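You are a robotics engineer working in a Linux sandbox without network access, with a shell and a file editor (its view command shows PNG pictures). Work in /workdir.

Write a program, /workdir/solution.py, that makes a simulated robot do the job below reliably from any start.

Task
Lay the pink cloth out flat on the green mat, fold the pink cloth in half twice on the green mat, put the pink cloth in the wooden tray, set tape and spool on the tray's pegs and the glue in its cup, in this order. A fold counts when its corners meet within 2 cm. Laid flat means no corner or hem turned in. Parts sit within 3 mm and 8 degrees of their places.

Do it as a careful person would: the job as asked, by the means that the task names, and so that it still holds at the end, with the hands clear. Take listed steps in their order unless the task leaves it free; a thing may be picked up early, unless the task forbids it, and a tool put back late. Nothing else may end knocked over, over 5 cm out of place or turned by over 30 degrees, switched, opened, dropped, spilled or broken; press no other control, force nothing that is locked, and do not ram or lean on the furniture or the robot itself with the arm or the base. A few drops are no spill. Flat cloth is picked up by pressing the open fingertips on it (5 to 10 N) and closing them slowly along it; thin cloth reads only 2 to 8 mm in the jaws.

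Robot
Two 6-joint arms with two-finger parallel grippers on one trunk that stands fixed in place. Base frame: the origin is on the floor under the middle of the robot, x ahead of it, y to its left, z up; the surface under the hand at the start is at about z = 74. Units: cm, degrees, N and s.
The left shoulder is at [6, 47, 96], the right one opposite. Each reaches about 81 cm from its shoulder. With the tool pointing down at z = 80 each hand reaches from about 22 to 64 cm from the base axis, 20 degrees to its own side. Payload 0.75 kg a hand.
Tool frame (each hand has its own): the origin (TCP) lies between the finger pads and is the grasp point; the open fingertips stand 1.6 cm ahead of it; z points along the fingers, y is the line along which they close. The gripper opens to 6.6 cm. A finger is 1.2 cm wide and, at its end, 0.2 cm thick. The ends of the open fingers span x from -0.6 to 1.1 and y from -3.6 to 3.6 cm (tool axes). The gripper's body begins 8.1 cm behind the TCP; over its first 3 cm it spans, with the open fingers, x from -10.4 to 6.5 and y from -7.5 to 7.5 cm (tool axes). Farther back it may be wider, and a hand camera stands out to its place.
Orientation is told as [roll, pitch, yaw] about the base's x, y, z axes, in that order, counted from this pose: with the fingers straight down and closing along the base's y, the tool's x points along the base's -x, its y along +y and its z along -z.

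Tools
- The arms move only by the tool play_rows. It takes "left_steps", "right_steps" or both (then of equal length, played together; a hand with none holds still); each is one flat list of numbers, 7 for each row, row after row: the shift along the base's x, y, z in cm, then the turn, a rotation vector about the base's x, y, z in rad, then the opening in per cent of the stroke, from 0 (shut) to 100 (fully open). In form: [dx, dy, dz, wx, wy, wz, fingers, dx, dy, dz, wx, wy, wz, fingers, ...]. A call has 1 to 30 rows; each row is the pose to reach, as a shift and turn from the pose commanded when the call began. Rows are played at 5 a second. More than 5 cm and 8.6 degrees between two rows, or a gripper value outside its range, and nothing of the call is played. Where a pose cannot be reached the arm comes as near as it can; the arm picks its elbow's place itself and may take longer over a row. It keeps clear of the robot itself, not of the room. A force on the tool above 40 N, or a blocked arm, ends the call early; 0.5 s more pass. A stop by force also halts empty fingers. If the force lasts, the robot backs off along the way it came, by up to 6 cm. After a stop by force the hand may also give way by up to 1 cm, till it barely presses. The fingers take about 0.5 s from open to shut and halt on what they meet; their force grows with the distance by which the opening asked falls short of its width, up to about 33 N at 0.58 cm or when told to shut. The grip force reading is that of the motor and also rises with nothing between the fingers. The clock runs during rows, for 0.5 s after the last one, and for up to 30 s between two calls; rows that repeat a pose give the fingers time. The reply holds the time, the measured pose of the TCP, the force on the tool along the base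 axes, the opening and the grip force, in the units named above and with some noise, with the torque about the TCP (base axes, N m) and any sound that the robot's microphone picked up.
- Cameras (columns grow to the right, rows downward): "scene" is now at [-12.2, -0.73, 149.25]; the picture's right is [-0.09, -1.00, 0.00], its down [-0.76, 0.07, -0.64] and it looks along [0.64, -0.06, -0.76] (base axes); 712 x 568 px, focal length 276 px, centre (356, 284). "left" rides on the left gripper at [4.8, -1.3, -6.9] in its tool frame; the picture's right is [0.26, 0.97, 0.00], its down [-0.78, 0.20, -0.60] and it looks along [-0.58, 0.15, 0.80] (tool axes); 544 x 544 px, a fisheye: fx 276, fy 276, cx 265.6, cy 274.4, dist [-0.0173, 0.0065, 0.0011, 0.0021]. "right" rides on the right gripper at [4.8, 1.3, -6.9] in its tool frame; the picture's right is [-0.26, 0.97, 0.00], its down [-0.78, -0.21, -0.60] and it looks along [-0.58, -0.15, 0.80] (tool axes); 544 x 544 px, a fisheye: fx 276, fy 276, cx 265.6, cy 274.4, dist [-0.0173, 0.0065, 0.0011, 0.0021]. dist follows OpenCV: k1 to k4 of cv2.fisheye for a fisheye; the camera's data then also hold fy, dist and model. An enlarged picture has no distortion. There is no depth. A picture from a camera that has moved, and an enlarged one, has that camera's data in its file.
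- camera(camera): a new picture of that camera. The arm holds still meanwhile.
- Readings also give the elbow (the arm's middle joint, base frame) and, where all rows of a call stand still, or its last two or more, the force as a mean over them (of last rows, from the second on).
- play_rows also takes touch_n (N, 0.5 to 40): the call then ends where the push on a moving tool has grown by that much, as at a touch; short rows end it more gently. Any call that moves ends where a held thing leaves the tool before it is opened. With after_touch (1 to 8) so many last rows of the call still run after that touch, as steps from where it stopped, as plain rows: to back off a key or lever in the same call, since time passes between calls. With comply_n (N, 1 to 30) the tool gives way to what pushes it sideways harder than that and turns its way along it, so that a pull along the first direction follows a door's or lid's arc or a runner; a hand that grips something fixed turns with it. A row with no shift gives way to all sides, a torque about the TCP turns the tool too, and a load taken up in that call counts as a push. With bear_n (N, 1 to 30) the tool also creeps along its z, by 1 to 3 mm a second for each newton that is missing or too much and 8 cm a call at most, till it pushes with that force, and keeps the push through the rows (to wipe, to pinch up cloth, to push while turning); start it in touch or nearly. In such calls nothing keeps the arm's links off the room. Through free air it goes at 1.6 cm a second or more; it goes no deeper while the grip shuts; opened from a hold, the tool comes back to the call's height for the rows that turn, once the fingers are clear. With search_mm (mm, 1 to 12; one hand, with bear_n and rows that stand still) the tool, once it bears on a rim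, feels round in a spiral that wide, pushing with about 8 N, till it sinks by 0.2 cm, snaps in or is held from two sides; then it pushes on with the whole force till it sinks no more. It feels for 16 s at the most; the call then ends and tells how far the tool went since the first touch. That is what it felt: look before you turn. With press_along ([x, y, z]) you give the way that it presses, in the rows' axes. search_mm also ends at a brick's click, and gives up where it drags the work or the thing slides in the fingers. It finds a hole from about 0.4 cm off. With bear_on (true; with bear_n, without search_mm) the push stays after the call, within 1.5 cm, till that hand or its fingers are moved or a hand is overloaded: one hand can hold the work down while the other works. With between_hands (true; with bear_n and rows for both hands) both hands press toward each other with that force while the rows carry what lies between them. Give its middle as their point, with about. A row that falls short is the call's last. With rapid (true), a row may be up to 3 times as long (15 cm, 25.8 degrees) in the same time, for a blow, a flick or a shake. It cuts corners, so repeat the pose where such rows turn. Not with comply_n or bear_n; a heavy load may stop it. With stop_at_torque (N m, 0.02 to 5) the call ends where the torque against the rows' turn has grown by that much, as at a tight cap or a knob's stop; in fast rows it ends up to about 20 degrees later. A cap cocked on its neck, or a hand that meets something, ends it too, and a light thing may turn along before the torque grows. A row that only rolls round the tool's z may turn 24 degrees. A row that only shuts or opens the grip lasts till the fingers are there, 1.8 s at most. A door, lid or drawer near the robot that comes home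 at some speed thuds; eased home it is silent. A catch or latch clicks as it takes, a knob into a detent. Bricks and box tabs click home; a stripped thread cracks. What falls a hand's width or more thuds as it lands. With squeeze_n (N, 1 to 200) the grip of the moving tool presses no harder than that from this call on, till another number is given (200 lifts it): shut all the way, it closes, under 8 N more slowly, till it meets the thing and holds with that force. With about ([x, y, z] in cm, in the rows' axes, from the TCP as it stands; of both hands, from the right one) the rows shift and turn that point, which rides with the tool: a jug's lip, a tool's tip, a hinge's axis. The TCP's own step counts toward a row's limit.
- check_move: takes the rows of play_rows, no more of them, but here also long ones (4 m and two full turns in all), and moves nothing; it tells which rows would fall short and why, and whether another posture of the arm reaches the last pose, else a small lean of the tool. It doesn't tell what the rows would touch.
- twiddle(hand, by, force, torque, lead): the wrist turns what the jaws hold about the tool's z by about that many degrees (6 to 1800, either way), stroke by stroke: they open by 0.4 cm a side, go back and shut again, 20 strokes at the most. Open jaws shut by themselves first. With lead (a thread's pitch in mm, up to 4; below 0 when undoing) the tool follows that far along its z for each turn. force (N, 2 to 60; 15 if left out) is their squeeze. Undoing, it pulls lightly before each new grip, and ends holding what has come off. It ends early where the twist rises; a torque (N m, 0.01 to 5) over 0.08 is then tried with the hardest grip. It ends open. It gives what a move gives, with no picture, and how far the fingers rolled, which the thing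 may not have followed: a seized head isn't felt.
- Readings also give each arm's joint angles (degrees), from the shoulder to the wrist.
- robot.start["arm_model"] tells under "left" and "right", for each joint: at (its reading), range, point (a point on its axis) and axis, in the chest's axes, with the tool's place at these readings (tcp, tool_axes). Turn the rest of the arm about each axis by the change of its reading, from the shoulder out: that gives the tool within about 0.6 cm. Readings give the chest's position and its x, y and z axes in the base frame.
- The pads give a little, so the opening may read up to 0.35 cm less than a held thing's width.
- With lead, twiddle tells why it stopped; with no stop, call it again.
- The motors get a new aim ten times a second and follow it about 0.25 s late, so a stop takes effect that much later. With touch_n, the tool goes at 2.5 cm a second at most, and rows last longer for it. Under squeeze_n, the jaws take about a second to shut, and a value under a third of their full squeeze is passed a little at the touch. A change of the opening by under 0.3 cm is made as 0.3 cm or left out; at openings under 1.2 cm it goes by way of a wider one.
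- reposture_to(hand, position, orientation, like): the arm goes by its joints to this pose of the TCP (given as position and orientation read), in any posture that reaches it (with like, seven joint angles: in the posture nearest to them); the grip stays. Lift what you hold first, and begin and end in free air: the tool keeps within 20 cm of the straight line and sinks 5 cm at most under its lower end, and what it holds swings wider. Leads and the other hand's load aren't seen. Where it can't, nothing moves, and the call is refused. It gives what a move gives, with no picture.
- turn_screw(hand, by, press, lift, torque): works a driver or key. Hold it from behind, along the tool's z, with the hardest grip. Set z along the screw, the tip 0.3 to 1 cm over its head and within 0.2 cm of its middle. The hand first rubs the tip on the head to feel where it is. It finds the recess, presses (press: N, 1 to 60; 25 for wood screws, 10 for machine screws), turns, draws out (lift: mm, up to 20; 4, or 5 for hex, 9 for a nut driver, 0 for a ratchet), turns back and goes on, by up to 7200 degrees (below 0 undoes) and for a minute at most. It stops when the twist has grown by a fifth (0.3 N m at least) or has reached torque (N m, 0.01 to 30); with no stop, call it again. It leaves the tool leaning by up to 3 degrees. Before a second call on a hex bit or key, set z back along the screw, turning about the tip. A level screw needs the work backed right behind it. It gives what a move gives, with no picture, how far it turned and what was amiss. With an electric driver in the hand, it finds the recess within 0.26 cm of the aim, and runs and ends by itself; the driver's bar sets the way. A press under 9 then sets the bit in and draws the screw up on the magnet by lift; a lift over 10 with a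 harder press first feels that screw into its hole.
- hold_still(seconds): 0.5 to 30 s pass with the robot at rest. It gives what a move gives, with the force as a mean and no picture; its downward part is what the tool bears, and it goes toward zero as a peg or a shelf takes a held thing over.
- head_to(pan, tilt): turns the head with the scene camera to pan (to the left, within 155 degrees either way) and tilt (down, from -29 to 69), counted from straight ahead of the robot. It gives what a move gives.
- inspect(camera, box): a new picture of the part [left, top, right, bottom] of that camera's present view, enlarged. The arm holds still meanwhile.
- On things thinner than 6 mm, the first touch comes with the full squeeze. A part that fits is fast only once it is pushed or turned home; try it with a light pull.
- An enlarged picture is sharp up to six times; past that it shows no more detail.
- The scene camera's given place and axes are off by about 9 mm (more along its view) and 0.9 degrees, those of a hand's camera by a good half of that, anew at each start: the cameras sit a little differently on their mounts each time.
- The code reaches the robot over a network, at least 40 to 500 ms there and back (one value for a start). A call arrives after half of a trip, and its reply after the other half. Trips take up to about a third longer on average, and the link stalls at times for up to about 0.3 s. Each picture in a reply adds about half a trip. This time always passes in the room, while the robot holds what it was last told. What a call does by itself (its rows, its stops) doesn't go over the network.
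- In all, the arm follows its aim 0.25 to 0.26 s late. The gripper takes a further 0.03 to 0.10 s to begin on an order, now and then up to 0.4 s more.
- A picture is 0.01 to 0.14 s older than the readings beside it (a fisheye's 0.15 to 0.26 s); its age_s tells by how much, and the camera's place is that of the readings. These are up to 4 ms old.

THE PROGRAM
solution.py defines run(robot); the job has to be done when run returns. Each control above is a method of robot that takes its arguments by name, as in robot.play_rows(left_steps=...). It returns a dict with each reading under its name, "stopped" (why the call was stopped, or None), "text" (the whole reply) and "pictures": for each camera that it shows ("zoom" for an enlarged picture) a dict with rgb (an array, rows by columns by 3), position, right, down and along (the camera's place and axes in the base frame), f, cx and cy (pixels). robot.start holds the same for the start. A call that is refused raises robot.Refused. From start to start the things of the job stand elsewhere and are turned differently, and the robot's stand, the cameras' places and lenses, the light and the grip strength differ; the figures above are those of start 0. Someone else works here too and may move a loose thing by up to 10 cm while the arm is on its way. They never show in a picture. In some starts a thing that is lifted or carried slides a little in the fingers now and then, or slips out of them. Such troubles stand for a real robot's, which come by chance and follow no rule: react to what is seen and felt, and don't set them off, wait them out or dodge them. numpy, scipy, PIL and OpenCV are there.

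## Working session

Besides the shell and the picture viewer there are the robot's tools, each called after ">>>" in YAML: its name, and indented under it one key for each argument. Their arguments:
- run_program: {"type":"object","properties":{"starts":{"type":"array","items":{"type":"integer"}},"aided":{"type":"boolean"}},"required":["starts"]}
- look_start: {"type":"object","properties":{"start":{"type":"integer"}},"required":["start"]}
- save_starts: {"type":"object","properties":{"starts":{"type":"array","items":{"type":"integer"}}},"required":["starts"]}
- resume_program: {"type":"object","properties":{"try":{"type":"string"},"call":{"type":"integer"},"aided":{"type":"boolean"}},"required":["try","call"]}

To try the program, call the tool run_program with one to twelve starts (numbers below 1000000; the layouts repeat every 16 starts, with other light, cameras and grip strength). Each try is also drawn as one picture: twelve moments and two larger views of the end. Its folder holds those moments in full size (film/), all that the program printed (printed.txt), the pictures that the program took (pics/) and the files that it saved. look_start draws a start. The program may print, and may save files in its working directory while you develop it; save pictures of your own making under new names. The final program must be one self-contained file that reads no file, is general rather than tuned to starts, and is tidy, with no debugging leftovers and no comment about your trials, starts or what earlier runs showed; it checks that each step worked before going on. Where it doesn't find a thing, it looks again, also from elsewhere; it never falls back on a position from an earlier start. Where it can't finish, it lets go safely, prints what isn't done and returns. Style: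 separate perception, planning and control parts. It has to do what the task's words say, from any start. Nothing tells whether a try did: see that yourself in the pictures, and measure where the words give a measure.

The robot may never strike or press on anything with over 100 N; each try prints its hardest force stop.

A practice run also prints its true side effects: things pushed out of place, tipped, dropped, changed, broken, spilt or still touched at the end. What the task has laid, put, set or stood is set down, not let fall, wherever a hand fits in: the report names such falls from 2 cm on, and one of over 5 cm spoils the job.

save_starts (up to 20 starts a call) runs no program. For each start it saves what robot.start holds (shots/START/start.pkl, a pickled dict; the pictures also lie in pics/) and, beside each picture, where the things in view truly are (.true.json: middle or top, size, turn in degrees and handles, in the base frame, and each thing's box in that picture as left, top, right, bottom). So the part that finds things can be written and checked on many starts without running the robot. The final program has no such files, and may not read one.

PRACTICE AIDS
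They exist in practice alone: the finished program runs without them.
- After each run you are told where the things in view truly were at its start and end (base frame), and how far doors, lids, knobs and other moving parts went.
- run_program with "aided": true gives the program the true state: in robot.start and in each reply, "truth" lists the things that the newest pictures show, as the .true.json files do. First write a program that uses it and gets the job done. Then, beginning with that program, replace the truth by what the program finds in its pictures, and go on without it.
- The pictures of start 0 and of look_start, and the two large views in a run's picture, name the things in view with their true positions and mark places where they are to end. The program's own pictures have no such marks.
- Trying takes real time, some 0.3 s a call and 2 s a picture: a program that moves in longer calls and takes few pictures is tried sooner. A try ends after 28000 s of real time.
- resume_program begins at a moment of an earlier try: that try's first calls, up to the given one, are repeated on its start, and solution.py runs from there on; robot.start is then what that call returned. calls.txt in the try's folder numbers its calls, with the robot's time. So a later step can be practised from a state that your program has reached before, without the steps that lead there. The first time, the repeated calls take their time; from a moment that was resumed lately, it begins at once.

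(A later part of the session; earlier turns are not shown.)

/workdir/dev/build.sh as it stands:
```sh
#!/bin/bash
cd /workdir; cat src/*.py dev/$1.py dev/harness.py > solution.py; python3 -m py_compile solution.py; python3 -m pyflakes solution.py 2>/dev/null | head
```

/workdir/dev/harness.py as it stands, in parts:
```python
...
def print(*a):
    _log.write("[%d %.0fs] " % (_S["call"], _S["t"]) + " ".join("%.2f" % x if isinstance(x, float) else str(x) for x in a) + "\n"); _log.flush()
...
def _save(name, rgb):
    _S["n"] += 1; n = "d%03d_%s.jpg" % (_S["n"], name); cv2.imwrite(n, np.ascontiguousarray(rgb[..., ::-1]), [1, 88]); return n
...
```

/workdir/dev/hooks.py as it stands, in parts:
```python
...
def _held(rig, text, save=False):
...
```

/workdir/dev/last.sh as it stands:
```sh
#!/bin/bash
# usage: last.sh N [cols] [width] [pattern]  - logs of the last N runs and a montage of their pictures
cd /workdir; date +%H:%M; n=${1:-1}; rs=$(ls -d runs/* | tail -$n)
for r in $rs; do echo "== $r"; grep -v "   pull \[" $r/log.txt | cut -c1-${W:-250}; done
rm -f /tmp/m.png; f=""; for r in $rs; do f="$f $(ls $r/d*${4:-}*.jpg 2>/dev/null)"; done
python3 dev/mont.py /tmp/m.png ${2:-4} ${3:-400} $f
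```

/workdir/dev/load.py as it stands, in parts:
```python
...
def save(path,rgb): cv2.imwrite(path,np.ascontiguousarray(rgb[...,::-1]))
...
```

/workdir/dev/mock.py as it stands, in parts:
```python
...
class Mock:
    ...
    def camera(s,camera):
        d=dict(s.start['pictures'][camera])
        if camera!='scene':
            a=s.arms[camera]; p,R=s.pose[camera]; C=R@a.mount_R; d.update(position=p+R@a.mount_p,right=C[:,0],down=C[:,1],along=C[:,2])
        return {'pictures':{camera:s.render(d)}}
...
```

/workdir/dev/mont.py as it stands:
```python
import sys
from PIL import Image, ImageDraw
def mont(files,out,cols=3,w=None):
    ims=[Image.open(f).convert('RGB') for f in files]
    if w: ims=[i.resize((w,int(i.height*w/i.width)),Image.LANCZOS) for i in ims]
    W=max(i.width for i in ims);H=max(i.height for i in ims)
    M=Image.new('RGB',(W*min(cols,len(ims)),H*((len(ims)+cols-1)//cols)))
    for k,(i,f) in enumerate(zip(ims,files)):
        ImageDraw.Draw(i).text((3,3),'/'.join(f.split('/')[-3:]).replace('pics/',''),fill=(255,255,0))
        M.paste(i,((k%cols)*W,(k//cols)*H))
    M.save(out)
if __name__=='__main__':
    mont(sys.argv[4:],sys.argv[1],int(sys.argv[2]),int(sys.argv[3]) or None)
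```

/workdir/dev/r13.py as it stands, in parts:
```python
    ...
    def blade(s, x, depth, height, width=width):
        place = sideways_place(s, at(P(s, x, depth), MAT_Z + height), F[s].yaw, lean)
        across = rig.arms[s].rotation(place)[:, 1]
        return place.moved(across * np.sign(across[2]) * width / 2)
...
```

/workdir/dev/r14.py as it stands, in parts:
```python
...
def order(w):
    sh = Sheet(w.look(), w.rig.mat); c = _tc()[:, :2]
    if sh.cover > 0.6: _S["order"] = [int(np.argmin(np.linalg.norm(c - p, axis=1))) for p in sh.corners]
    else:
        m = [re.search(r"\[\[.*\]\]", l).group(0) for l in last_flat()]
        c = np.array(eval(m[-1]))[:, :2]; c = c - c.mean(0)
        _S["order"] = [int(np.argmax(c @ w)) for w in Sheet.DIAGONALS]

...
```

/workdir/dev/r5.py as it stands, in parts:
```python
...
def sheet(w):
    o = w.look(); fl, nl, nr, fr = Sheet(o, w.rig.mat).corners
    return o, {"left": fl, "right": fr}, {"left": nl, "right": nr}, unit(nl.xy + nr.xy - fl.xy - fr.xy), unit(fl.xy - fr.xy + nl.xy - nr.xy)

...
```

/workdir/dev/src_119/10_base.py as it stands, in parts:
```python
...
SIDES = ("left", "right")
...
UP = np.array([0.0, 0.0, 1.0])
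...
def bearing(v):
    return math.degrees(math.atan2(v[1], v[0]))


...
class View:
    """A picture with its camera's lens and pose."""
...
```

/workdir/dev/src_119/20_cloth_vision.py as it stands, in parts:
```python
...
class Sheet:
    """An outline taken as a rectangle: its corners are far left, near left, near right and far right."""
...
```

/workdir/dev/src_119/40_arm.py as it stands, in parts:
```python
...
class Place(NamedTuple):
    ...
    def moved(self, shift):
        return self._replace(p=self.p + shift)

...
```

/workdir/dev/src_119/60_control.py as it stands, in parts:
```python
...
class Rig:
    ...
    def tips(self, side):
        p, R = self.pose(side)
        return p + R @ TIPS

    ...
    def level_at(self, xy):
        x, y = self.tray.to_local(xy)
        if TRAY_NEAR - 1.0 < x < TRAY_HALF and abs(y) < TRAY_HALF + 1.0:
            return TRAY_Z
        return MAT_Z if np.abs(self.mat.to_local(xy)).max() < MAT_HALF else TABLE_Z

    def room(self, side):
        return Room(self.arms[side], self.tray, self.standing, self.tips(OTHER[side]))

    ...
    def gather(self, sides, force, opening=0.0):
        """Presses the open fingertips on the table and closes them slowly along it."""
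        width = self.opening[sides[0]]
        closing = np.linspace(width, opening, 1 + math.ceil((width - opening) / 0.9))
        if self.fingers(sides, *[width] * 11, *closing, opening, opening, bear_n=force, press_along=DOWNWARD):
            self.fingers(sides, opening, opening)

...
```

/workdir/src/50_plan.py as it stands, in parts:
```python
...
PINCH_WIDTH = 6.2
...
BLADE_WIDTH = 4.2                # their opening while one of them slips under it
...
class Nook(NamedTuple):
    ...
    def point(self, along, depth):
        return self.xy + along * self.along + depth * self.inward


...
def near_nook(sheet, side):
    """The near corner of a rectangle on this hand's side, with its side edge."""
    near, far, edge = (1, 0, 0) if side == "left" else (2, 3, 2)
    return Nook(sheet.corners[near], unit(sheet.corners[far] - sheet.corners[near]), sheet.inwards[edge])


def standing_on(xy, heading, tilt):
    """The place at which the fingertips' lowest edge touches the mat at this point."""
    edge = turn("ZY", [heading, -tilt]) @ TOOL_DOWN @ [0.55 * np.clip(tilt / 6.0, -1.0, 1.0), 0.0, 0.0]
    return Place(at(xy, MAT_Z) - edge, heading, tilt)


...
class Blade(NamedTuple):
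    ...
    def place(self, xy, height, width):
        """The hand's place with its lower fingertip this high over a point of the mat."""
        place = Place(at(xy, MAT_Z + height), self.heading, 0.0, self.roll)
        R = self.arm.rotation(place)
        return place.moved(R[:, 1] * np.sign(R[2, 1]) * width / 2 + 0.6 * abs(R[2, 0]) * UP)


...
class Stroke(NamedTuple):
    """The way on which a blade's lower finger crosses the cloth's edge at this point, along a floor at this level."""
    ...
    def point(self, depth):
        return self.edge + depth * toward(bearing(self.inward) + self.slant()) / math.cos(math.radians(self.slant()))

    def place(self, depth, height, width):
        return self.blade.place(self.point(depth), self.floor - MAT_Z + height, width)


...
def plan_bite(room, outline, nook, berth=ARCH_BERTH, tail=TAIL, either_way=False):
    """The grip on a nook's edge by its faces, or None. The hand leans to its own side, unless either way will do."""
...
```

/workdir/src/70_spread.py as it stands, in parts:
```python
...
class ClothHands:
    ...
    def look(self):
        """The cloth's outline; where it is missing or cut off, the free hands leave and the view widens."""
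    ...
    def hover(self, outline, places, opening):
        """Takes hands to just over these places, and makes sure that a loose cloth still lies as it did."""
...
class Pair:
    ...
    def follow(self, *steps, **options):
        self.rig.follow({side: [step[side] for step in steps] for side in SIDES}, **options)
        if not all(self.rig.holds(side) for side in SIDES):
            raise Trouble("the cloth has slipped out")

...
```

>>> resume_program:
  try: "119_start13"
  call: 140
  aided: true

```text
start 13: the program ran to its end; ended at 423 s after 58 calls; force stops 0; side effects: none; picture: runs/121_start13/film.png
truly, at the start (base frame, cm): pink cloth middle [45.5, 39.6, 76.3], its own corners [[35.1, 45.5, 74.1], [41.1, 36.2, 74.1], [40.8, 34.7, 74.1], [56.1, 44.1, 74.1]], 24% lying open; green mat top [44.0, -5.0, 74.2], turned -90.0 degrees; wooden tray top [51.0, -42.0, 74.5], turned -90.0 degrees; narrow green tape roll middle [23.8, -33.1, 74.8], turned -180.0 degrees; copper wire spool middle [25.6, -44.1, 76.0], turned -165.0 degrees; small white glue bottle middle [26.5, -59.4, 78.7], turned 53.0 degrees; wooden tray middle [46.5, -42.0, 75.7], turned -90.0 degrees
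truly, at the end (base frame, cm): pink cloth middle [54.6, -42.7, 75.2], its own corners [[55.6, -30.3, 76.7], [49.0, -48.7, 75.6], [57.5, -30.4, 75.3], [55.1, -30.6, 76.6]], 25% lying open; green mat top [44.0, -5.0, 74.2], turned -90.0 degrees; wooden tray top [50.9, -42.2, 74.5], turned -90.0 degrees; narrow green tape roll middle [23.8, -33.1, 74.8], turned -180.0 degrees; copper wire spool middle [25.6, -44.1, 76.0], turned -165.0 degrees; small white glue bottle middle [26.5, -59.4, 78.7], turned 53.0 degrees; wooden tray middle [46.4, -42.2, 75.7], turned -90.0 degrees
```

```bash
cd /workdir; W=270 dev/last.sh 2 5 380
```

```text
05:25
== runs/120_start8
[1 285s] 119 fold2(F); stow(S) 05:07:17
[2 285s]   look d001_scene.jpg cover 0.49 [[65.6, 4.3, 74.3], [31.5, 7.5, 74.7], [31.0, 7.8, 74.9], [65.1, 4.8, 74.3]] 0.50
[3 285s]   look d002_scene.jpg cover 0.49 [[65.6, 4.3, 74.3], [31.5, 7.5, 74.7], [31.0, 7.8, 74.9], [65.1, 4.8, 74.3]] 0.50
[3 285s]   folded? 1 flaw 0.33 cover 0.487 sides [34.54 17.17 34.91 17.29] diag [38.94 38.58] dents [0.3  0.   0.06 0.11] cham [0.59 0.34 0.25 0.25] ext 19.8 mid [46.65 -2.91] TRUE gap 0.7 far-near L [ 0.5 -0.3 -0.2] R [ 0.5 -0.5  0. ]
[11 304s]      mouth [('l', array([37.88,  6.78, 76.38]), array([ 0.6, -0.2,  3.5])), ('r', array([ 35.83, -10.47,  76.48]), array([-3.8, -2.1,  3.3]))] [array([-0.09, -1.  ]), array([0.1, 1. ])] ['d003_mouth_l.jpg', 'd004_mouth_r.jpg']
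[12 307s]      slid None [('l', array([0.3 , 0.11, 0.37]), -38, array([ 4.9, -4.2, -4.3])), ('r', array([ 0.03, -0.06,  0.31]), 38, array([-3.2, -4.5,  3. ]))]
[12 307s]      vary {}
[14 311s]      atcorner [('l', array([32.12,  4.62,  0.82]), array([-0.04, -0.12,  0.38])), ('r', array([30.56, -7.62,  0.73]), array([-0.02,  0.03,  0.29]))] 
[15 312s]   take [('left', 'B-45/-5', array([35.58,  3.9 ]), -95, 33, 0.3), ('right', 'B+45/-5', array([34.12, -7.47]), 84, 33, 0.2)] -> True [0.19, 0.19]
[16 312s]   HELD shut d005_shut.jpg corner-tips [-3.2  1.6  1.2] [-3.7  1.8  1.7] tips [32.   4.   1.4] [30.6 -7.   1.3] far [63.5  3.9  0. ] [62.8  4.5  0. ] [0.19, 0.19]
[16 312s] STAGE turn_over [0.19, 0.19]
[18 315s]   look d006_scene.jpg cover 0.23 [[54.9, 6.6, 74.3], [30.4, 4.5, 92.2], [32.2, 4.9, 91.8], [54.2, 7.1, 74.3]] 0.37
[19 315s]   HELD raised d007_raised.jpg corner-tips [-0.8 -0.5  3. ] [ 1.  -0.1  2.6] tips [30.4  4.7 14.9] [29.2 -7.2 14.9] far [54.1  6.3  0. ] [53.4  6.8  0. ] [0.19, 0.19]
[19 315s]    goal [51.58 -2.31] -4.10 12.97
[24 321s]   HELD down  corner-tips [2.4 0.9 1.4] [2.3 2.1 1.2] tips [52.1  3.9  1.7] [51.  -8.5  1.9] far [54.1  6.3  0. ] [53.5  6.8  0. ] [0.22, 0.19]
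[29 333s]   look d009_scene.jpg cover 0.24 [[54.9, 6.6, 74.3], [56.1, 5.8, 74.4], [56.6, 6.4, 74.3], [54.3, 7.1, 74.3]] 0.26
[29 333s]   folded? 2 flaw 0.43 cover 0.244 sides [16.73 17.53 17.43 17.43] diag [24.49 24.38] dents [0.18 0.03 0.09 0.13] cham [0.71 0.29 0.31 0.23] ext 18.0 mid [46.54 -1.65] TRUE gap 2.4 far-near L [-0.5 -0.6  0.1] R [ 0.6 -0.5  0. ] L-R [ 1.8 -0.8  0.1]
[30 333s]   look d010_scene.jpg cover 0.24 [[54.9, 6.6, 74.3], [56.1, 5.8, 74.4], [56.6, 6.4, 74.3], [54.3, 7.1, 74.3]] 0.26
[31 333s]   look d011_scene.jpg cover 0.24 [[54.9, 6.6, 74.3], [56.1, 5.8, 74.4], [56.6, 6.4, 74.3], [54.3, 7.1, 74.3]] 0.26
[31 333s] STAGE turn_packet [1.61, 1.58]
[38 351s] SURVEY Frame(origin=array([ 54.82, -47.31]), yaw=np.float64(-0.8351219019250445)) [('tape', array([-9.  , -1.65]), ([29.6, -40.5, 74.8], 0)), ('spool', array([-9.54, -2.69]), ([29.0, -49.8, 76.0], 0)), ('glue', array([-8.08, -0.64]), ([30.4, -55.7, 78.7], 0))]
[39 351s]   look d012_scene.jpg cover 0.25 [[50.3, -3.1, 74.3], [50.4, -3.6, 74.7], [51.4, -1.5, 74.3], [49.5, -3.3, 74.3]] 0.26
[39 351s]   folded? 2 flaw 0.58 cover 0.247 sides [17.68 17.57 17.19 17.13] diag [24.79 24.4 ] dents [0.07 0.1  0.09 0.22] cham [0.61 0.67 0.6  0.08] ext 16.2 mid [ 52.87 -13.78] TRUE gap 2.6 far-near L [-1.  -2.1  0.4] R [0.8 0.2 0. ] L-R [1.  0.7 0.2]
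[39 351s] STAGE take_packet [1.61, 6.57]
[43 357s]      mouth [('r', array([ 51.59, -23.31,  76.01]), array([-6. , -2. ,  3.2]))] [array([0.51, 0.86])] ['d013_mouth_r.jpg']
[44 360s]      slid None [('r', array([ 0.09, -0.16,  0.35]), 38, array([-5.9, -2.8,  2.4]))]
[44 360s]      vary {}
[45 362s]      atcorner [('r', array([ 49.68, -18.58,   0.28]), array([-0.06, -0.06, -0.13]))] 
[46 363s]   scooped 0.84
[47 364s] STAGE draw_into [1.61, 0.84]
[51 372s]      TIGHT -0.9 [array([ 55.81, -47.6 ,  79.3 ]), array([ 55.7, -54.6,  75.8])]
[53 377s]      TIGHT 0.1 [array([ 55.65, -58.1 ,  80.8 ]), array([ 55.65, -58.1 ,  87.5 ])]
[57 384s] SURVEY Frame(origin=array([ 54.82, -47.31]), yaw=np.float64(-0.852067948368329)) [('tape', array([-8.99, -1.65]), ([29.6, -40.5, 74.8], 0)), ('spool', array([-9.53, -2.69]), ([29.0, -49.8, 76.0], 0)), ('glue', array([-8.08, -0.64]), ([30.4, -55.7, 78.7], 0))]
[58 384s]   look d014_scene.jpg cover 0.26 [[49.1, -37.5, 74.6], [49.9, -38.2, 74.9], [50.2, -35.7, 74.6], [48.6, -37.8, 74.6]] 0.26
[58 384s]   folded? 2 flaw 1.78 cover 0.258 sides [18.44 18.88 16.5  18.  ] diag [24.28 26.44] dents [0.17 0.51 0.37 0.43] cham [0.54 1.38 0.92 0.83] ext 11.2 mid [ 55.22 -46.95] TRUE gap 2.6 far-near L [-0.3 -2.5  0.3] R [0.5 0.3 0. ] L-R [1.2 0.7 0.2]
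[58 384s] STOWED True
[58 384s] 05:10:37
[58 384s] real time 735
== runs/121_start13
[1 322s] 119 fold2(F); stow(S) 05:21:18
[2 322s]   look d001_scene.jpg cover 0.49 [[65.1, 3.5, 74.3], [30.6, 6.8, 75.1], [29.8, 6.5, 75.0], [64.4, 4.1, 74.3]] 0.51
[3 322s]   look d002_scene.jpg cover 0.49 [[65.1, 3.5, 74.3], [30.6, 6.8, 75.1], [29.8, 6.5, 75.0], [64.4, 4.1, 74.3]] 0.51
[3 322s]   folded? 1 flaw 0.43 cover 0.489 sides [35.32 17.25 34.72 17.11] diag [39.07 38.95] dents [0.21 0.14 0.15 0.2 ] cham [0.61 0.77 0.17 0.33] ext 20.4 mid [46.81 -3.35] TRUE gap 0.9 far-near L [0.8 0.3 0.1] R [ 0.7 -0.6  0. ]
[11 341s]      mouth [('l', array([37.36,  6.16, 76.34]), array([ 1.1, -0.6,  2.7])), ('r', array([ 36.47, -10.99,  76.25]), array([-3.5, -2.8,  4.5]))] [array([-0.08, -1.  ]), array([0.07, 1.  ])] ['d003_mouth_l.jpg', 'd004_mouth_r.jpg']
[12 344s]      slid None [('l', array([ 0.28, -0.14,  0.42]), -38, array([-2. ,  2.8,  2.3])), ('r', array([-0.03, -0.1 ,  0.36]), 38, array([-3.2, -3.4,  2.5]))]
[12 344s]      vary {}
[14 347s]      atcorner [('l', array([31.65,  3.92,  0.73]), array([-0.05, -0.15,  0.28])), ('r', array([30.99, -8.54,  0.69]), array([ 0.01, -0.05,  0.18]))] 
[15 348s]   take [('left', 'B-45/-4', array([35.15,  3.3 ]), -94, 33, 0.3), ('right', 'B+36/-4', array([34.52, -8.19]), 86, 33, 0.9)] -> True [0.17, 0.18]
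[16 348s]   HELD shut d005_shut.jpg corner-tips [-1.3  2.3 -0. ] [-2.5  1.6  1. ] tips [31.6  3.2  1.3] [31.  -7.8  1.1] far [64.9  3.1  0. ] [63.9  3.7  0.1] [0.17, 0.18]
[16 348s] STAGE turn_over [0.17, 0.18]
[18 352s]   look d006_scene.jpg cover 0.28 [[56.4, 2.7, 74.3], [24.5, -0.2, 76.1], [30.0, 5.1, 91.6], [55.4, 3.3, 74.3]] 0.40
[19 352s]   HELD raised d007_raised.jpg corner-tips [ -6.2  -5.1 -12.9] [-0.7  0.2  2.6] tips [31.1  5.  14.7] [29.8 -7.6 14.8] far [56.8  2.8  0. ] [55.8  3.4  0. ] [0.16, 0.17]
[19 352s]    goal [53.18 -5.25] -8.55 13.05
[24 358s]   HELD down  corner-tips [-13.8  -3.1   0.1] [1.9 0.6 1.7] tips [54.2  1.4  1.2] [ 52.2 -11.7   1.7] far [56.8  2.8  0. ] [55.9  3.5  0. ] [0.16, 0.17]
[29 370s]   look d009_scene.jpg cover 0.25 [[56.4, 2.7, 74.3], [39.8, -1.8, 75.5], [56.4, 2.6, 74.5], [55.5, 3.3, 74.3]] 0.26
[29 370s]   folded? 2 flaw 0.89 cover 0.246 sides [17.99 17.57 17.05 17.1 ] diag [24.93 24.35] dents [0.12 0.21 0.1  0.13] cham [0.75 0.96 0.68 0.31] ext 12.2 mid [46.82 -4.53] TRUE gap 17.2 far-near L [-16.6  -4.4   1. ] R [ 0.9 -0.6  0. ] L-R [-7.9 -2.6  0.7]
[30 370s]   look d010_scene.jpg cover 0.25 [[56.4, 2.7, 74.3], [39.8, -1.8, 75.5], [56.4, 2.6, 74.5], [55.5, 3.3, 74.3]] 0.26
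[31 370s]   look d011_scene.jpg cover 0.25 [[56.4, 2.7, 74.3], [39.8, -1.8, 75.5], [56.4, 2.6, 74.5], [55.5, 3.3, 74.3]] 0.26
[31 370s] STAGE turn_packet [1.56, 1.57]
[38 388s] SURVEY Frame(origin=array([ 51.66, -41.82]), yaw=np.float64(0.08975762815477238)) [('tape', array([-9.8 ,  0.64]), ([23.8, -33.1, 74.8], 0)), ('spool', array([-7.97, -1.97]), ([25.6, -44.1, 76.0], 0)), ('glue', array([-6.88, -9.29]), ([26.5, -59.4, 78.7], 0))]
[39 388s]   look d012_scene.jpg cover 0.25 [[49.4, 4.0, 74.3], [44.7, -15.4, 75.3], [49.5, 4.0, 74.5], [48.3, 3.6, 74.3]] 0.27
[39 388s]   folded? 2 flaw 10.17 cover 0.252 sides [20.06 27.27 16.95 13.3 ] diag [26.92 25.95] dents [0.19 2.12 1.42 0.16] cham [0.54 3.43 7.37 1.34] ext 17.1 mid [50.36 -9.53] TRUE gap 20.0 far-near L [ -4.8 -19.4   0.8] R [1.1 0.4 0. ] L-R [-1.7 -9.5  0.6]
[39 388s] STAGE take_packet [1.56, 6.6]
[43 394s]      mouth [('r', array([ 48.79, -17.1 ,  75.85]), array([1.5, 1.1, 3.3]))] [array([-0.04,  1.  ])] ['d013_mouth_r.jpg']
[44 396s]      slid None [('r', array([ 0.35, -0.27,  0.37]), 29, array([ 7. ,  2.8, -1.5]))]
[44 396s]      vary {}
[45 398s]      atcorner [('r', array([ 45.88, -13.86,   0.36]), array([-0.14,  0.01, -0.04]))] 
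[46 400s]   scooped 0.29
[47 401s] STAGE draw_into [1.56, 0.27]
[51 409s]      TIGHT -0.9 [array([ 52.66, -42.09,  79.3 ]), array([ 52.67, -49.09,  75.8 ])]
[53 415s]      TIGHT 0.1 [array([ 52.68, -52.59,  80.8 ]), array([ 52.68, -52.59,  87.5 ])]
[57 422s] SURVEY Frame(origin=array([ 51.66, -41.81]), yaw=np.float64(0.11305768756390172)) [('tape', array([-9.8 ,  0.65]), ([23.8, -33.1, 74.8], 0)), ('spool', array([-7.97, -1.98]), ([25.6, -44.1, 76.0], 0)), ('glue', array([-6.89, -9.29]), ([26.5, -59.4, 78.7], 0))]
[58 422s]   look d014_scene.jpg cover 0.28 [[55.6, -30.3, 76.7], [49.0, -48.7, 75.6], [57.5, -30.4, 75.3], [55.1, -30.6, 76.6]] 0.25
[58 422s] STOWED False
[58 422s] 05:24:52
[58 422s] real time 789
```

```bash
cd /workdir; python3 dev/mont.py /tmp/m.png 5 400 runs/120_start8/d00[345789]* runs/120_start8/d01[234]* runs/121_start13/d00[345789]* runs/121_start13/d01[234]*
```

```text
(no output)
```

View /tmp/m.png

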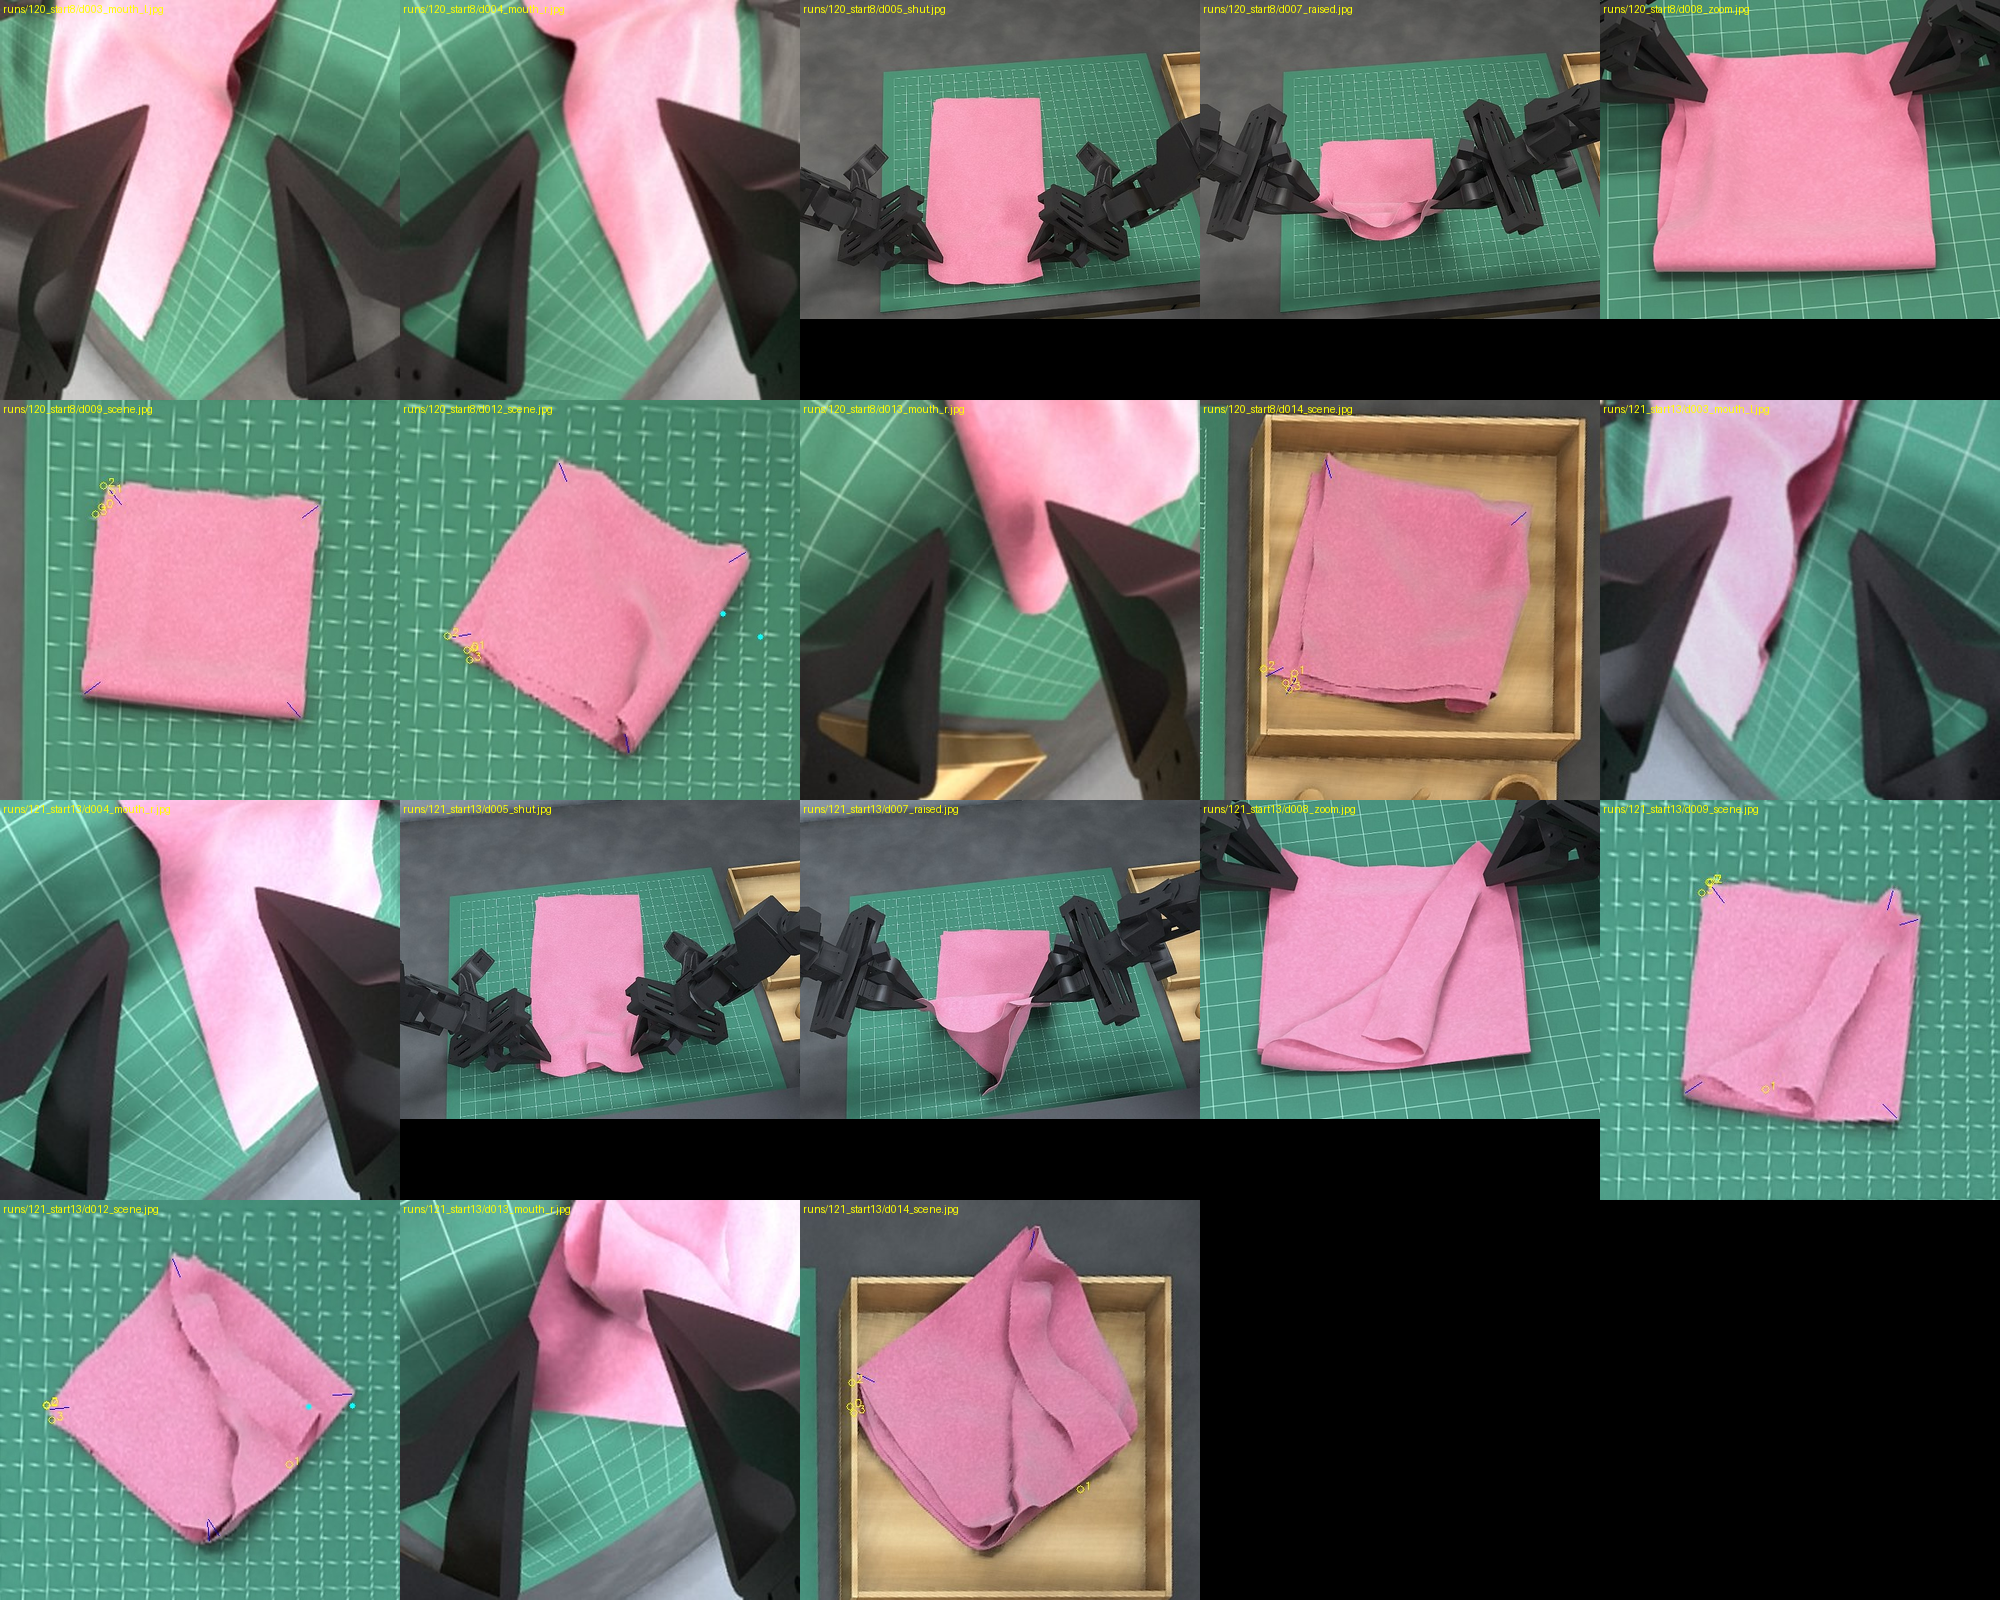

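```bash
cd /workdir; ls runs/121_start13/pics | head -30; python3 - <<'E'
from PIL import Image
import glob
fs=[sorted(glob.glob(f"/workdir/runs/{r}/pics/*{s}.png")) for r in ("120_start8","121_start13") for s in ("left","right")]
print(fs)
M=Image.new("RGB",(1800,900))
for k,f in enumerate(fs):
    f=[x for x in f if "000_" not in x][0]
    M.paste(Image.open(f).convert("RGB").crop((170,20,395,470)).resize((450,900),Image.LANCZOS),(450*k,0))
M.save("/tmp/m.png")
E
```

```text
175_zoom.json
175_zoom.png
177_zoom.json
177_zoom.png
178_zoom.json
178_zoom.png
180_zoom.json
180_zoom.png
186_left.json
186_left.png
187_right.json
187_right.png
192_zoom.json
192_zoom.png
194_zoom.json
194_zoom.png
195_zoom.json
195_zoom.png
199_zoom.json
199_zoom.png
200_zoom.json
200_zoom.png
201_zoom.json
201_zoom.png
206_zoom.json
206_zoom.png
207_zoom.json
207_zoom.png
208_zoom.json
208_zoom.png
[['/workdir/runs/120_start8/pics/169_left.png'], ['/workdir/runs/120_start8/pics/170_right.png', '/workdir/runs/120_start8/pics/205_right.png'], ['/workdir/runs/121_start13/pics/186_left.png'], ['/workdir/runs/121_start13/pics/187_right.png', '/workdir/runs/121_start13/pics/221_right.png']]
```

View /tmp/m.png

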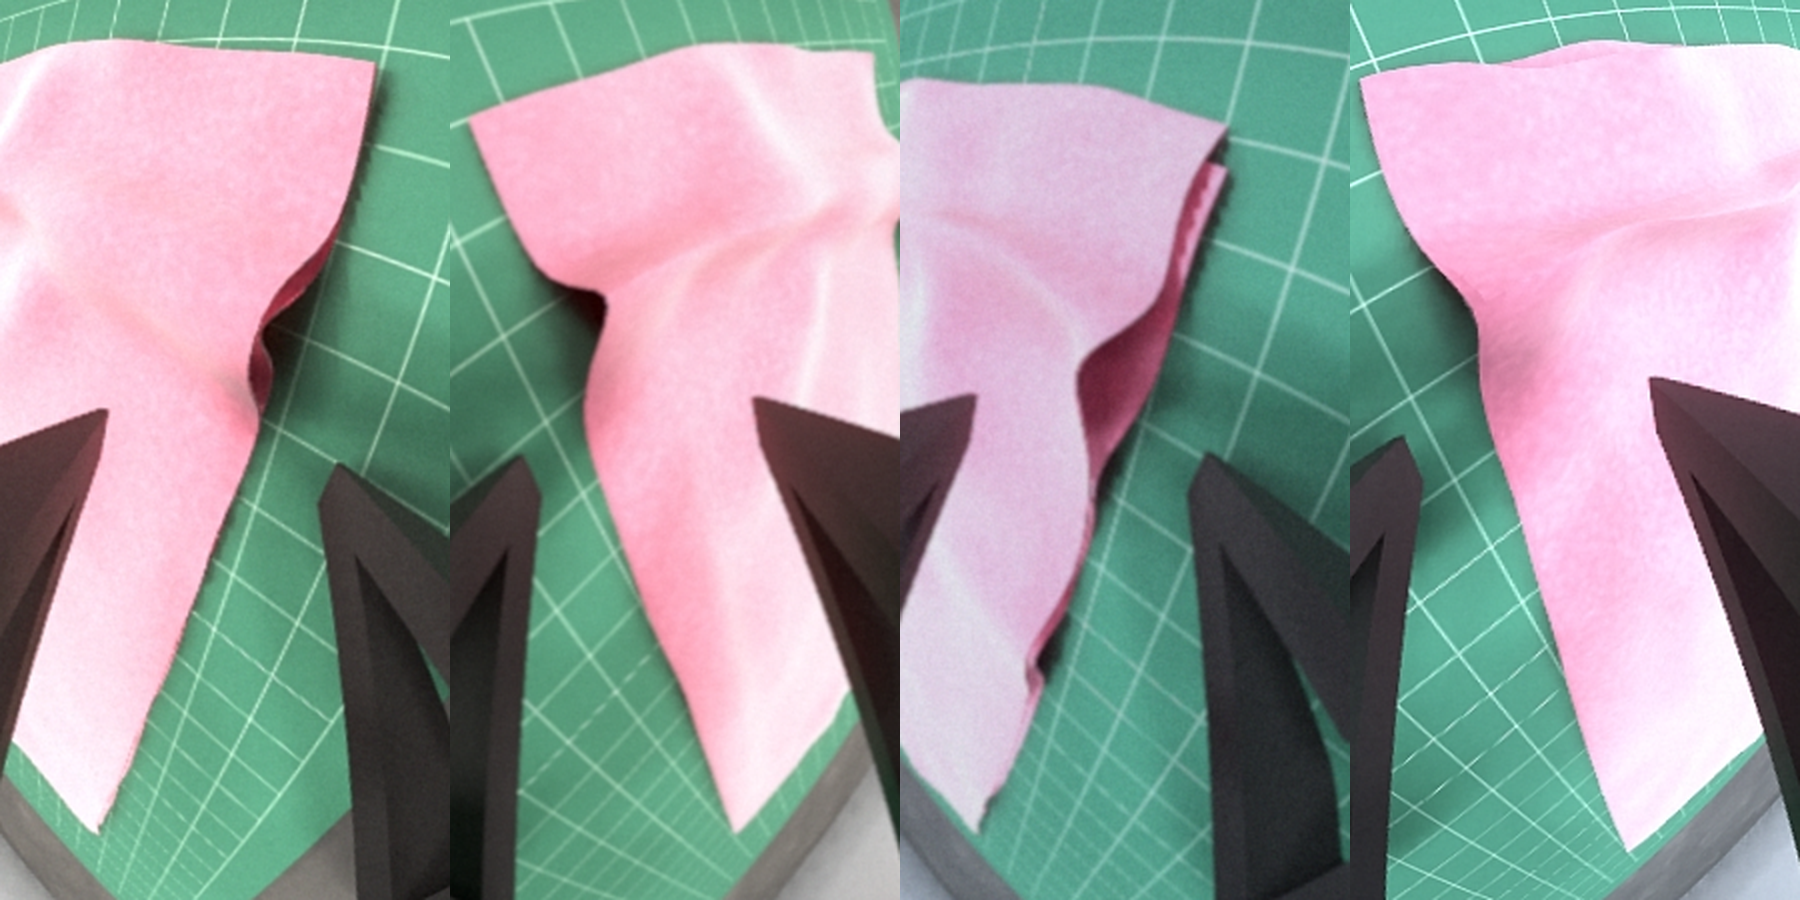

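```bash
cd /workdir
cat >> dev/r14.py <<'E'

def arch(F, width=2.4, force=6.0, inset=2.4, berth=5.5, tilt=33.0, wait=0, again=0):
    rig = F.rig; order(F); sheet = Sheet(F.look(), rig.mat)
    grips = [plan_bite(rig.room(side), sheet.outline, near_nook(sheet, side)) for side in SIDES]
    grips = [grip._replace(stand=standing_on(grip.nook.point(berth, inset), bearing(grip.nook.inward), tilt)) for grip in grips]
    F.hover(sheet.outline, {grip.side: grip.stand for grip in grips}, PINCH_WIDTH)
    rig.follow({grip.side: [grip.stand.moved(0.5 * UP)] for grip in grips}, speed=1.2, settle=1)
    rig.gather(SIDES, force, width); _held(rig, "arched", True)
    strokes = {}
    for grip in grips:
        edge = grip.nook.point((rig.tips(grip.side)[:2] - grip.nook.xy) @ grip.nook.along, 0.3)
        strokes[grip.side] = Stroke(grip.blade, edge, grip.nook.inward, rig.level_at(edge))
    rig.follow({side: [rig.place(side).moved(4.0 * UP), stroke.place(-3.0, 5.0, 0.0)._replace(roll=stroke.blade.roll / 5)] for side, stroke in strokes.items()}, speed=1.5)
    rig.follow({side: [stroke.place(depth, height, BLADE_WIDTH) for depth, height in ((-3.5, 2.5), (-2.0, 0.8))] for side, stroke in strokes.items()}, opening=BLADE_WIDTH, speed=2.0, settle=2)
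    _held(rig, "mouth")
    _save("mouth", View(rig.robot.camera(camera="left")["pictures"]["left"]).rgb[20:470, 170:395])
E
dev/build.sh r14; printf '119 arch(F, 1.3)\n119 arch(F, 2.4, 10.0)\n119 arch(F, 0.0)\n119 arch(F, 1.3, 6.0, 2.4, 8.0)\n' > dev/queue
```

```text
(no output)
```

>>> resume_program:
  try: "119_start13"
  call: 140
  aided: true

```text
start 13: the program ran to its end; ended at 343 s after 13 calls; force stops 0; side effects: kit cloth is still touched; picture: runs/122_start13/film.png
truly, at the start (base frame, cm): pink cloth middle [45.5, 39.6, 76.3], its own corners [[35.1, 45.5, 74.1], [41.1, 36.2, 74.1], [40.8, 34.7, 74.1], [56.1, 44.1, 74.1]], 24% lying open; green mat top [44.0, -5.0, 74.2], turned -90.0 degrees; wooden tray top [51.0, -42.0, 74.5], turned -90.0 degrees; narrow green tape roll middle [23.8, -33.1, 74.8], turned -180.0 degrees; copper wire spool middle [25.6, -44.1, 76.0], turned -165.0 degrees; small white glue bottle middle [26.5, -59.4, 78.7], turned 53.0 degrees; wooden tray middle [46.5, -42.0, 75.7], turned -90.0 degrees
truly, at the end (base frame, cm): pink cloth middle [44.8, 0.7, 74.6], its own corners [[64.2, 2.7, 74.3], [31.2, 12.8, 76.3], [31.4, 6.1, 76.0], [62.3, 4.5, 74.4]], 48% lying open; green mat top [44.0, -5.0, 74.2], turned -90.0 degrees; wooden tray top [50.9, -42.2, 74.5], turned -90.0 degrees; narrow green tape roll middle [23.8, -33.1, 74.8], turned -180.0 degrees; copper wire spool middle [25.6, -44.1, 76.0], turned -165.0 degrees; small white glue bottle middle [26.5, -59.4, 78.7], turned 53.0 degrees; wooden tray middle [46.4, -42.2, 75.7], turned -90.0 degrees
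```

>>> resume_program:
  try: "119_start13"
  call: 140
  aided: true

```text
start 13: the program ran to its end; ended at 342 s after 12 calls; force stops 0; side effects: none; picture: runs/123_start13/film.png
truly, at the start (base frame, cm): pink cloth middle [45.5, 39.6, 76.3], its own corners [[35.1, 45.5, 74.1], [41.1, 36.2, 74.1], [40.8, 34.7, 74.1], [56.1, 44.1, 74.1]], 24% lying open; green mat top [44.0, -5.0, 74.2], turned -90.0 degrees; wooden tray top [51.0, -42.0, 74.5], turned -90.0 degrees; narrow green tape roll middle [23.8, -33.1, 74.8], turned -180.0 degrees; copper wire spool middle [25.6, -44.1, 76.0], turned -165.0 degrees; small white glue bottle middle [26.5, -59.4, 78.7], turned 53.0 degrees; wooden tray middle [46.5, -42.0, 75.7], turned -90.0 degrees
truly, at the end (base frame, cm): pink cloth middle [46.2, -3.1, 74.5], its own corners [[64.3, 3.2, 74.3], [31.9, 6.4, 74.4], [31.2, 6.2, 74.3], [63.2, 4.0, 74.4]], 47% lying open; green mat top [44.0, -5.0, 74.2], turned -90.0 degrees; wooden tray top [50.9, -42.2, 74.5], turned -90.0 degrees; narrow green tape roll middle [23.8, -33.1, 74.8], turned -180.0 degrees; copper wire spool middle [25.6, -44.1, 76.0], turned -165.0 degrees; small white glue bottle middle [26.5, -59.4, 78.7], turned 53.0 degrees; wooden tray middle [46.4, -42.2, 75.7], turned -90.0 degrees
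```

>>> resume_program:
  try: "119_start13"
  call: 140
  aided: true

```text
start 13: the program ran to its end; ended at 343 s after 10 calls; force stops 0; side effects: kit cloth is still touched; picture: runs/124_start13/film.png
truly, at the start (base frame, cm): pink cloth middle [45.5, 39.6, 76.3], its own corners [[35.1, 45.5, 74.1], [41.1, 36.2, 74.1], [40.8, 34.7, 74.1], [56.1, 44.1, 74.1]], 24% lying open; green mat top [44.0, -5.0, 74.2], turned -90.0 degrees; wooden tray top [51.0, -42.0, 74.5], turned -90.0 degrees; narrow green tape roll middle [23.8, -33.1, 74.8], turned -180.0 degrees; copper wire spool middle [25.6, -44.1, 76.0], turned -165.0 degrees; small white glue bottle middle [26.5, -59.4, 78.7], turned 53.0 degrees; wooden tray middle [46.5, -42.0, 75.7], turned -90.0 degrees
truly, at the end (base frame, cm): pink cloth middle [43.2, -6.9, 75.5], its own corners [[59.4, 1.4, 74.3], [28.1, -5.5, 75.3], [30.7, 0.5, 74.3], [57.6, 2.1, 74.3]], 39% lying open; green mat top [44.0, -5.0, 74.2], turned -90.0 degrees; wooden tray top [50.9, -42.2, 74.5], turned -90.0 degrees; narrow green tape roll middle [23.8, -33.1, 74.8], turned -180.0 degrees; copper wire spool middle [25.6, -44.1, 76.0], turned -165.0 degrees; small white glue bottle middle [26.5, -59.4, 78.7], turned 53.0 degrees; wooden tray middle [46.4, -42.2, 75.7], turned -90.0 degrees
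EXC  **k)
  File "solution.py", line 1285, in follow
    raise Trouble(stopped)
<run_path>.Trouble: stopped in row 10 (left hand): the held thing left the tool; the commanded pose is now the measured one
```

>>> resume_program:
  try: "119_start13"
  call: 140
  aided: true

```text
start 13: the program ran to its end; ended at 341 s after 12 calls; force stops 0; side effects: kit cloth is still touched; picture: runs/125_start13/film.png
truly, at the start (base frame, cm): pink cloth middle [45.5, 39.6, 76.3], its own corners [[35.1, 45.5, 74.1], [41.1, 36.2, 74.1], [40.8, 34.7, 74.1], [56.1, 44.1, 74.1]], 24% lying open; green mat top [44.0, -5.0, 74.2], turned -90.0 degrees; wooden tray top [51.0, -42.0, 74.5], turned -90.0 degrees; narrow green tape roll middle [23.8, -33.1, 74.8], turned -180.0 degrees; copper wire spool middle [25.6, -44.1, 76.0], turned -165.0 degrees; small white glue bottle middle [26.5, -59.4, 78.7], turned 53.0 degrees; wooden tray middle [46.5, -42.0, 75.7], turned -90.0 degrees
truly, at the end (base frame, cm): pink cloth middle [45.3, 1.7, 74.8], its own corners [[64.1, 3.3, 74.3], [31.5, 11.9, 76.2], [38.0, 13.7, 74.3], [62.7, 4.9, 74.4]], 44% lying open; green mat top [44.0, -5.0, 74.2], turned -90.0 degrees; wooden tray top [50.9, -42.2, 74.5], turned -90.0 degrees; narrow green tape roll middle [23.8, -33.1, 74.8], turned -180.0 degrees; copper wire spool middle [25.6, -44.1, 76.0], turned -165.0 degrees; small white glue bottle middle [26.5, -59.4, 78.7], turned 53.0 degrees; wooden tray middle [46.4, -42.2, 75.7], turned -90.0 degrees
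```

```bash
cd /workdir; W=270 dev/last.sh 4 4 400 mouth | grep -v look
```

```text
05:32
== runs/122_start13
[1 322s] 119 arch(F, 1.3) 05:27:45
[7 334s]    STOP stopped in row 20 (left hand): the held thing left the tool; the commanded pose is now the measured one
[9 336s]   HELD arched d003_arched.jpg corner-tips [-2.7  3.6 -0.5] [-2.5  3.4 -0.3] tips [35.7  2.5  0.5] [35.3 -7.4  0.4] far [64.4  3.2  0. ] [62.7  4.2  0.1] [1.31, 1.08]
[12 343s]   HELD mouth  corner-tips [-5.9  6.7 -0.1] [-5.7  0.  -0.4] tips [37.4  6.2  2.1] [ 36.6 -11.    2. ] far [64.6  2.8  0. ] [62.7  4.6  0.1] [4.22, 4.17]
[13 343s] 05:28:41
[13 343s] real time 57
== runs/123_start13
[1 322s] 119 arch(F, 2.4, 10.0) 05:29:11
[8 335s]   HELD arched d003_arched.jpg corner-tips [-2.6  3.5 -0.5] [-3.1  3.2  0.1] tips [35.6  2.3  0.5] [35.2 -7.2  0.3] far [64.7  3.3  0. ] [63.6  4.1  0.1] [2.37, 2.26]
[11 342s]   HELD mouth  corner-tips [-5.   0.3 -1.9] [-5.7  0.1 -2. ] tips [37.3  6.2  2. ] [ 36.6 -10.9   2. ] far [64.7  3.3  0. ] [63.6  4.1  0.1] [4.15, 4.22]
[12 342s] 05:29:47
[12 342s] real time 37
== runs/124_start13
[1 322s] 119 arch(F, 0.0) 05:30:13
[7 334s]    STOP stopped in row 18 (right hand): the held thing left the tool; the commanded pose is now the measured one
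[9 340s]   HELD arched d003_arched.jpg corner-tips [-2.6  3.5 -0.2] [-2.6  3.3 -0.1] tips [35.5  2.4  0.5] [35.2 -7.3  0.4] far [63.6  2.8  0. ] [61.9  3.7  0. ] [1.2, 0.42]
[10 343s]    STOP stopped in row 10 (left hand): the held thing left the tool; the commanded pose is now the measured one
[10 343s] Traceback (most recent call last):
  File "solution.py", line 2226, in run
    try: _run(_Robot(robot))
         ~~~~^^^^^^^^^^^^^^^
  File "solution.py", line 2103, in run
    exec(cmd, globals(), dict(rig=rig, F=Folder(rig, 3.0), S=Stower(rig)))
    ~~~~^^^^^^^^^^^^^^^^^^^^^^^^^^^^^^^^^^^^^^^^^^^^^^^^^^^^^^^^^^^^^^^^^^
  File "<string>", line 1, in <module>
  File "solution.py", line 2138, in arch
    rig.follow({side: [rig.place(side).moved(4.0 * UP), stroke.place(-3.0, 5.0, 0.0)._replace(roll=stroke.blade.roll / 5)] for side, stroke in strokes.items()}, speed=1.5)
    ~~~~~~~~~~^^^^^^^^^^^^^^^^^^^^^^^^^^^^^^^^^^^^^^^^^^^^^^^^^^^^^^^^^^^^^^^^^^^^^^^^^^^^^^^^^^^^^^^^^^^^^^^^^^^^^^^^^^^^^^^^^^^^^^^^^^^^^^^^^^^^^^^^^^^^^^^^^^^^^^^^^^^^^
  File "solution.py", line 2178, in g
    r = f(*a, **k)
  File "solution.py", line 1285, in follow
    raise Trouble(stopped)
<run_path>.Trouble: stopped in row 10 (left hand): the held thing left the tool; the commanded pose is now the measured one

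[10 343s] real time 51
== runs/125_start13
[1 322s] 119 arch(F, 1.3, 6.0, 2.4, 8.0) 05:31:35
[8 334s]   HELD arched d003_arched.jpg corner-tips [-4.2  3.8  1. ] [-5.   3.5  0.8] tips [38.1  2.4  0.4] [37.8 -7.7  0.3] far [64.1  3.7  0. ] [62.9  4.4  0.1] [1.18, 1.22]
[11 341s]   HELD mouth  corner-tips [-7.8  6.1 -0.2] [-1.3  7.9 -2.1] tips [39.7  5.9  2.1] [ 39.1 -11.1   1.9] far [64.5  3.4  0. ] [63.1  5.   0.1] [4.15, 4.2]
[12 341s] 05:32:15
[12 341s] real time 41
```

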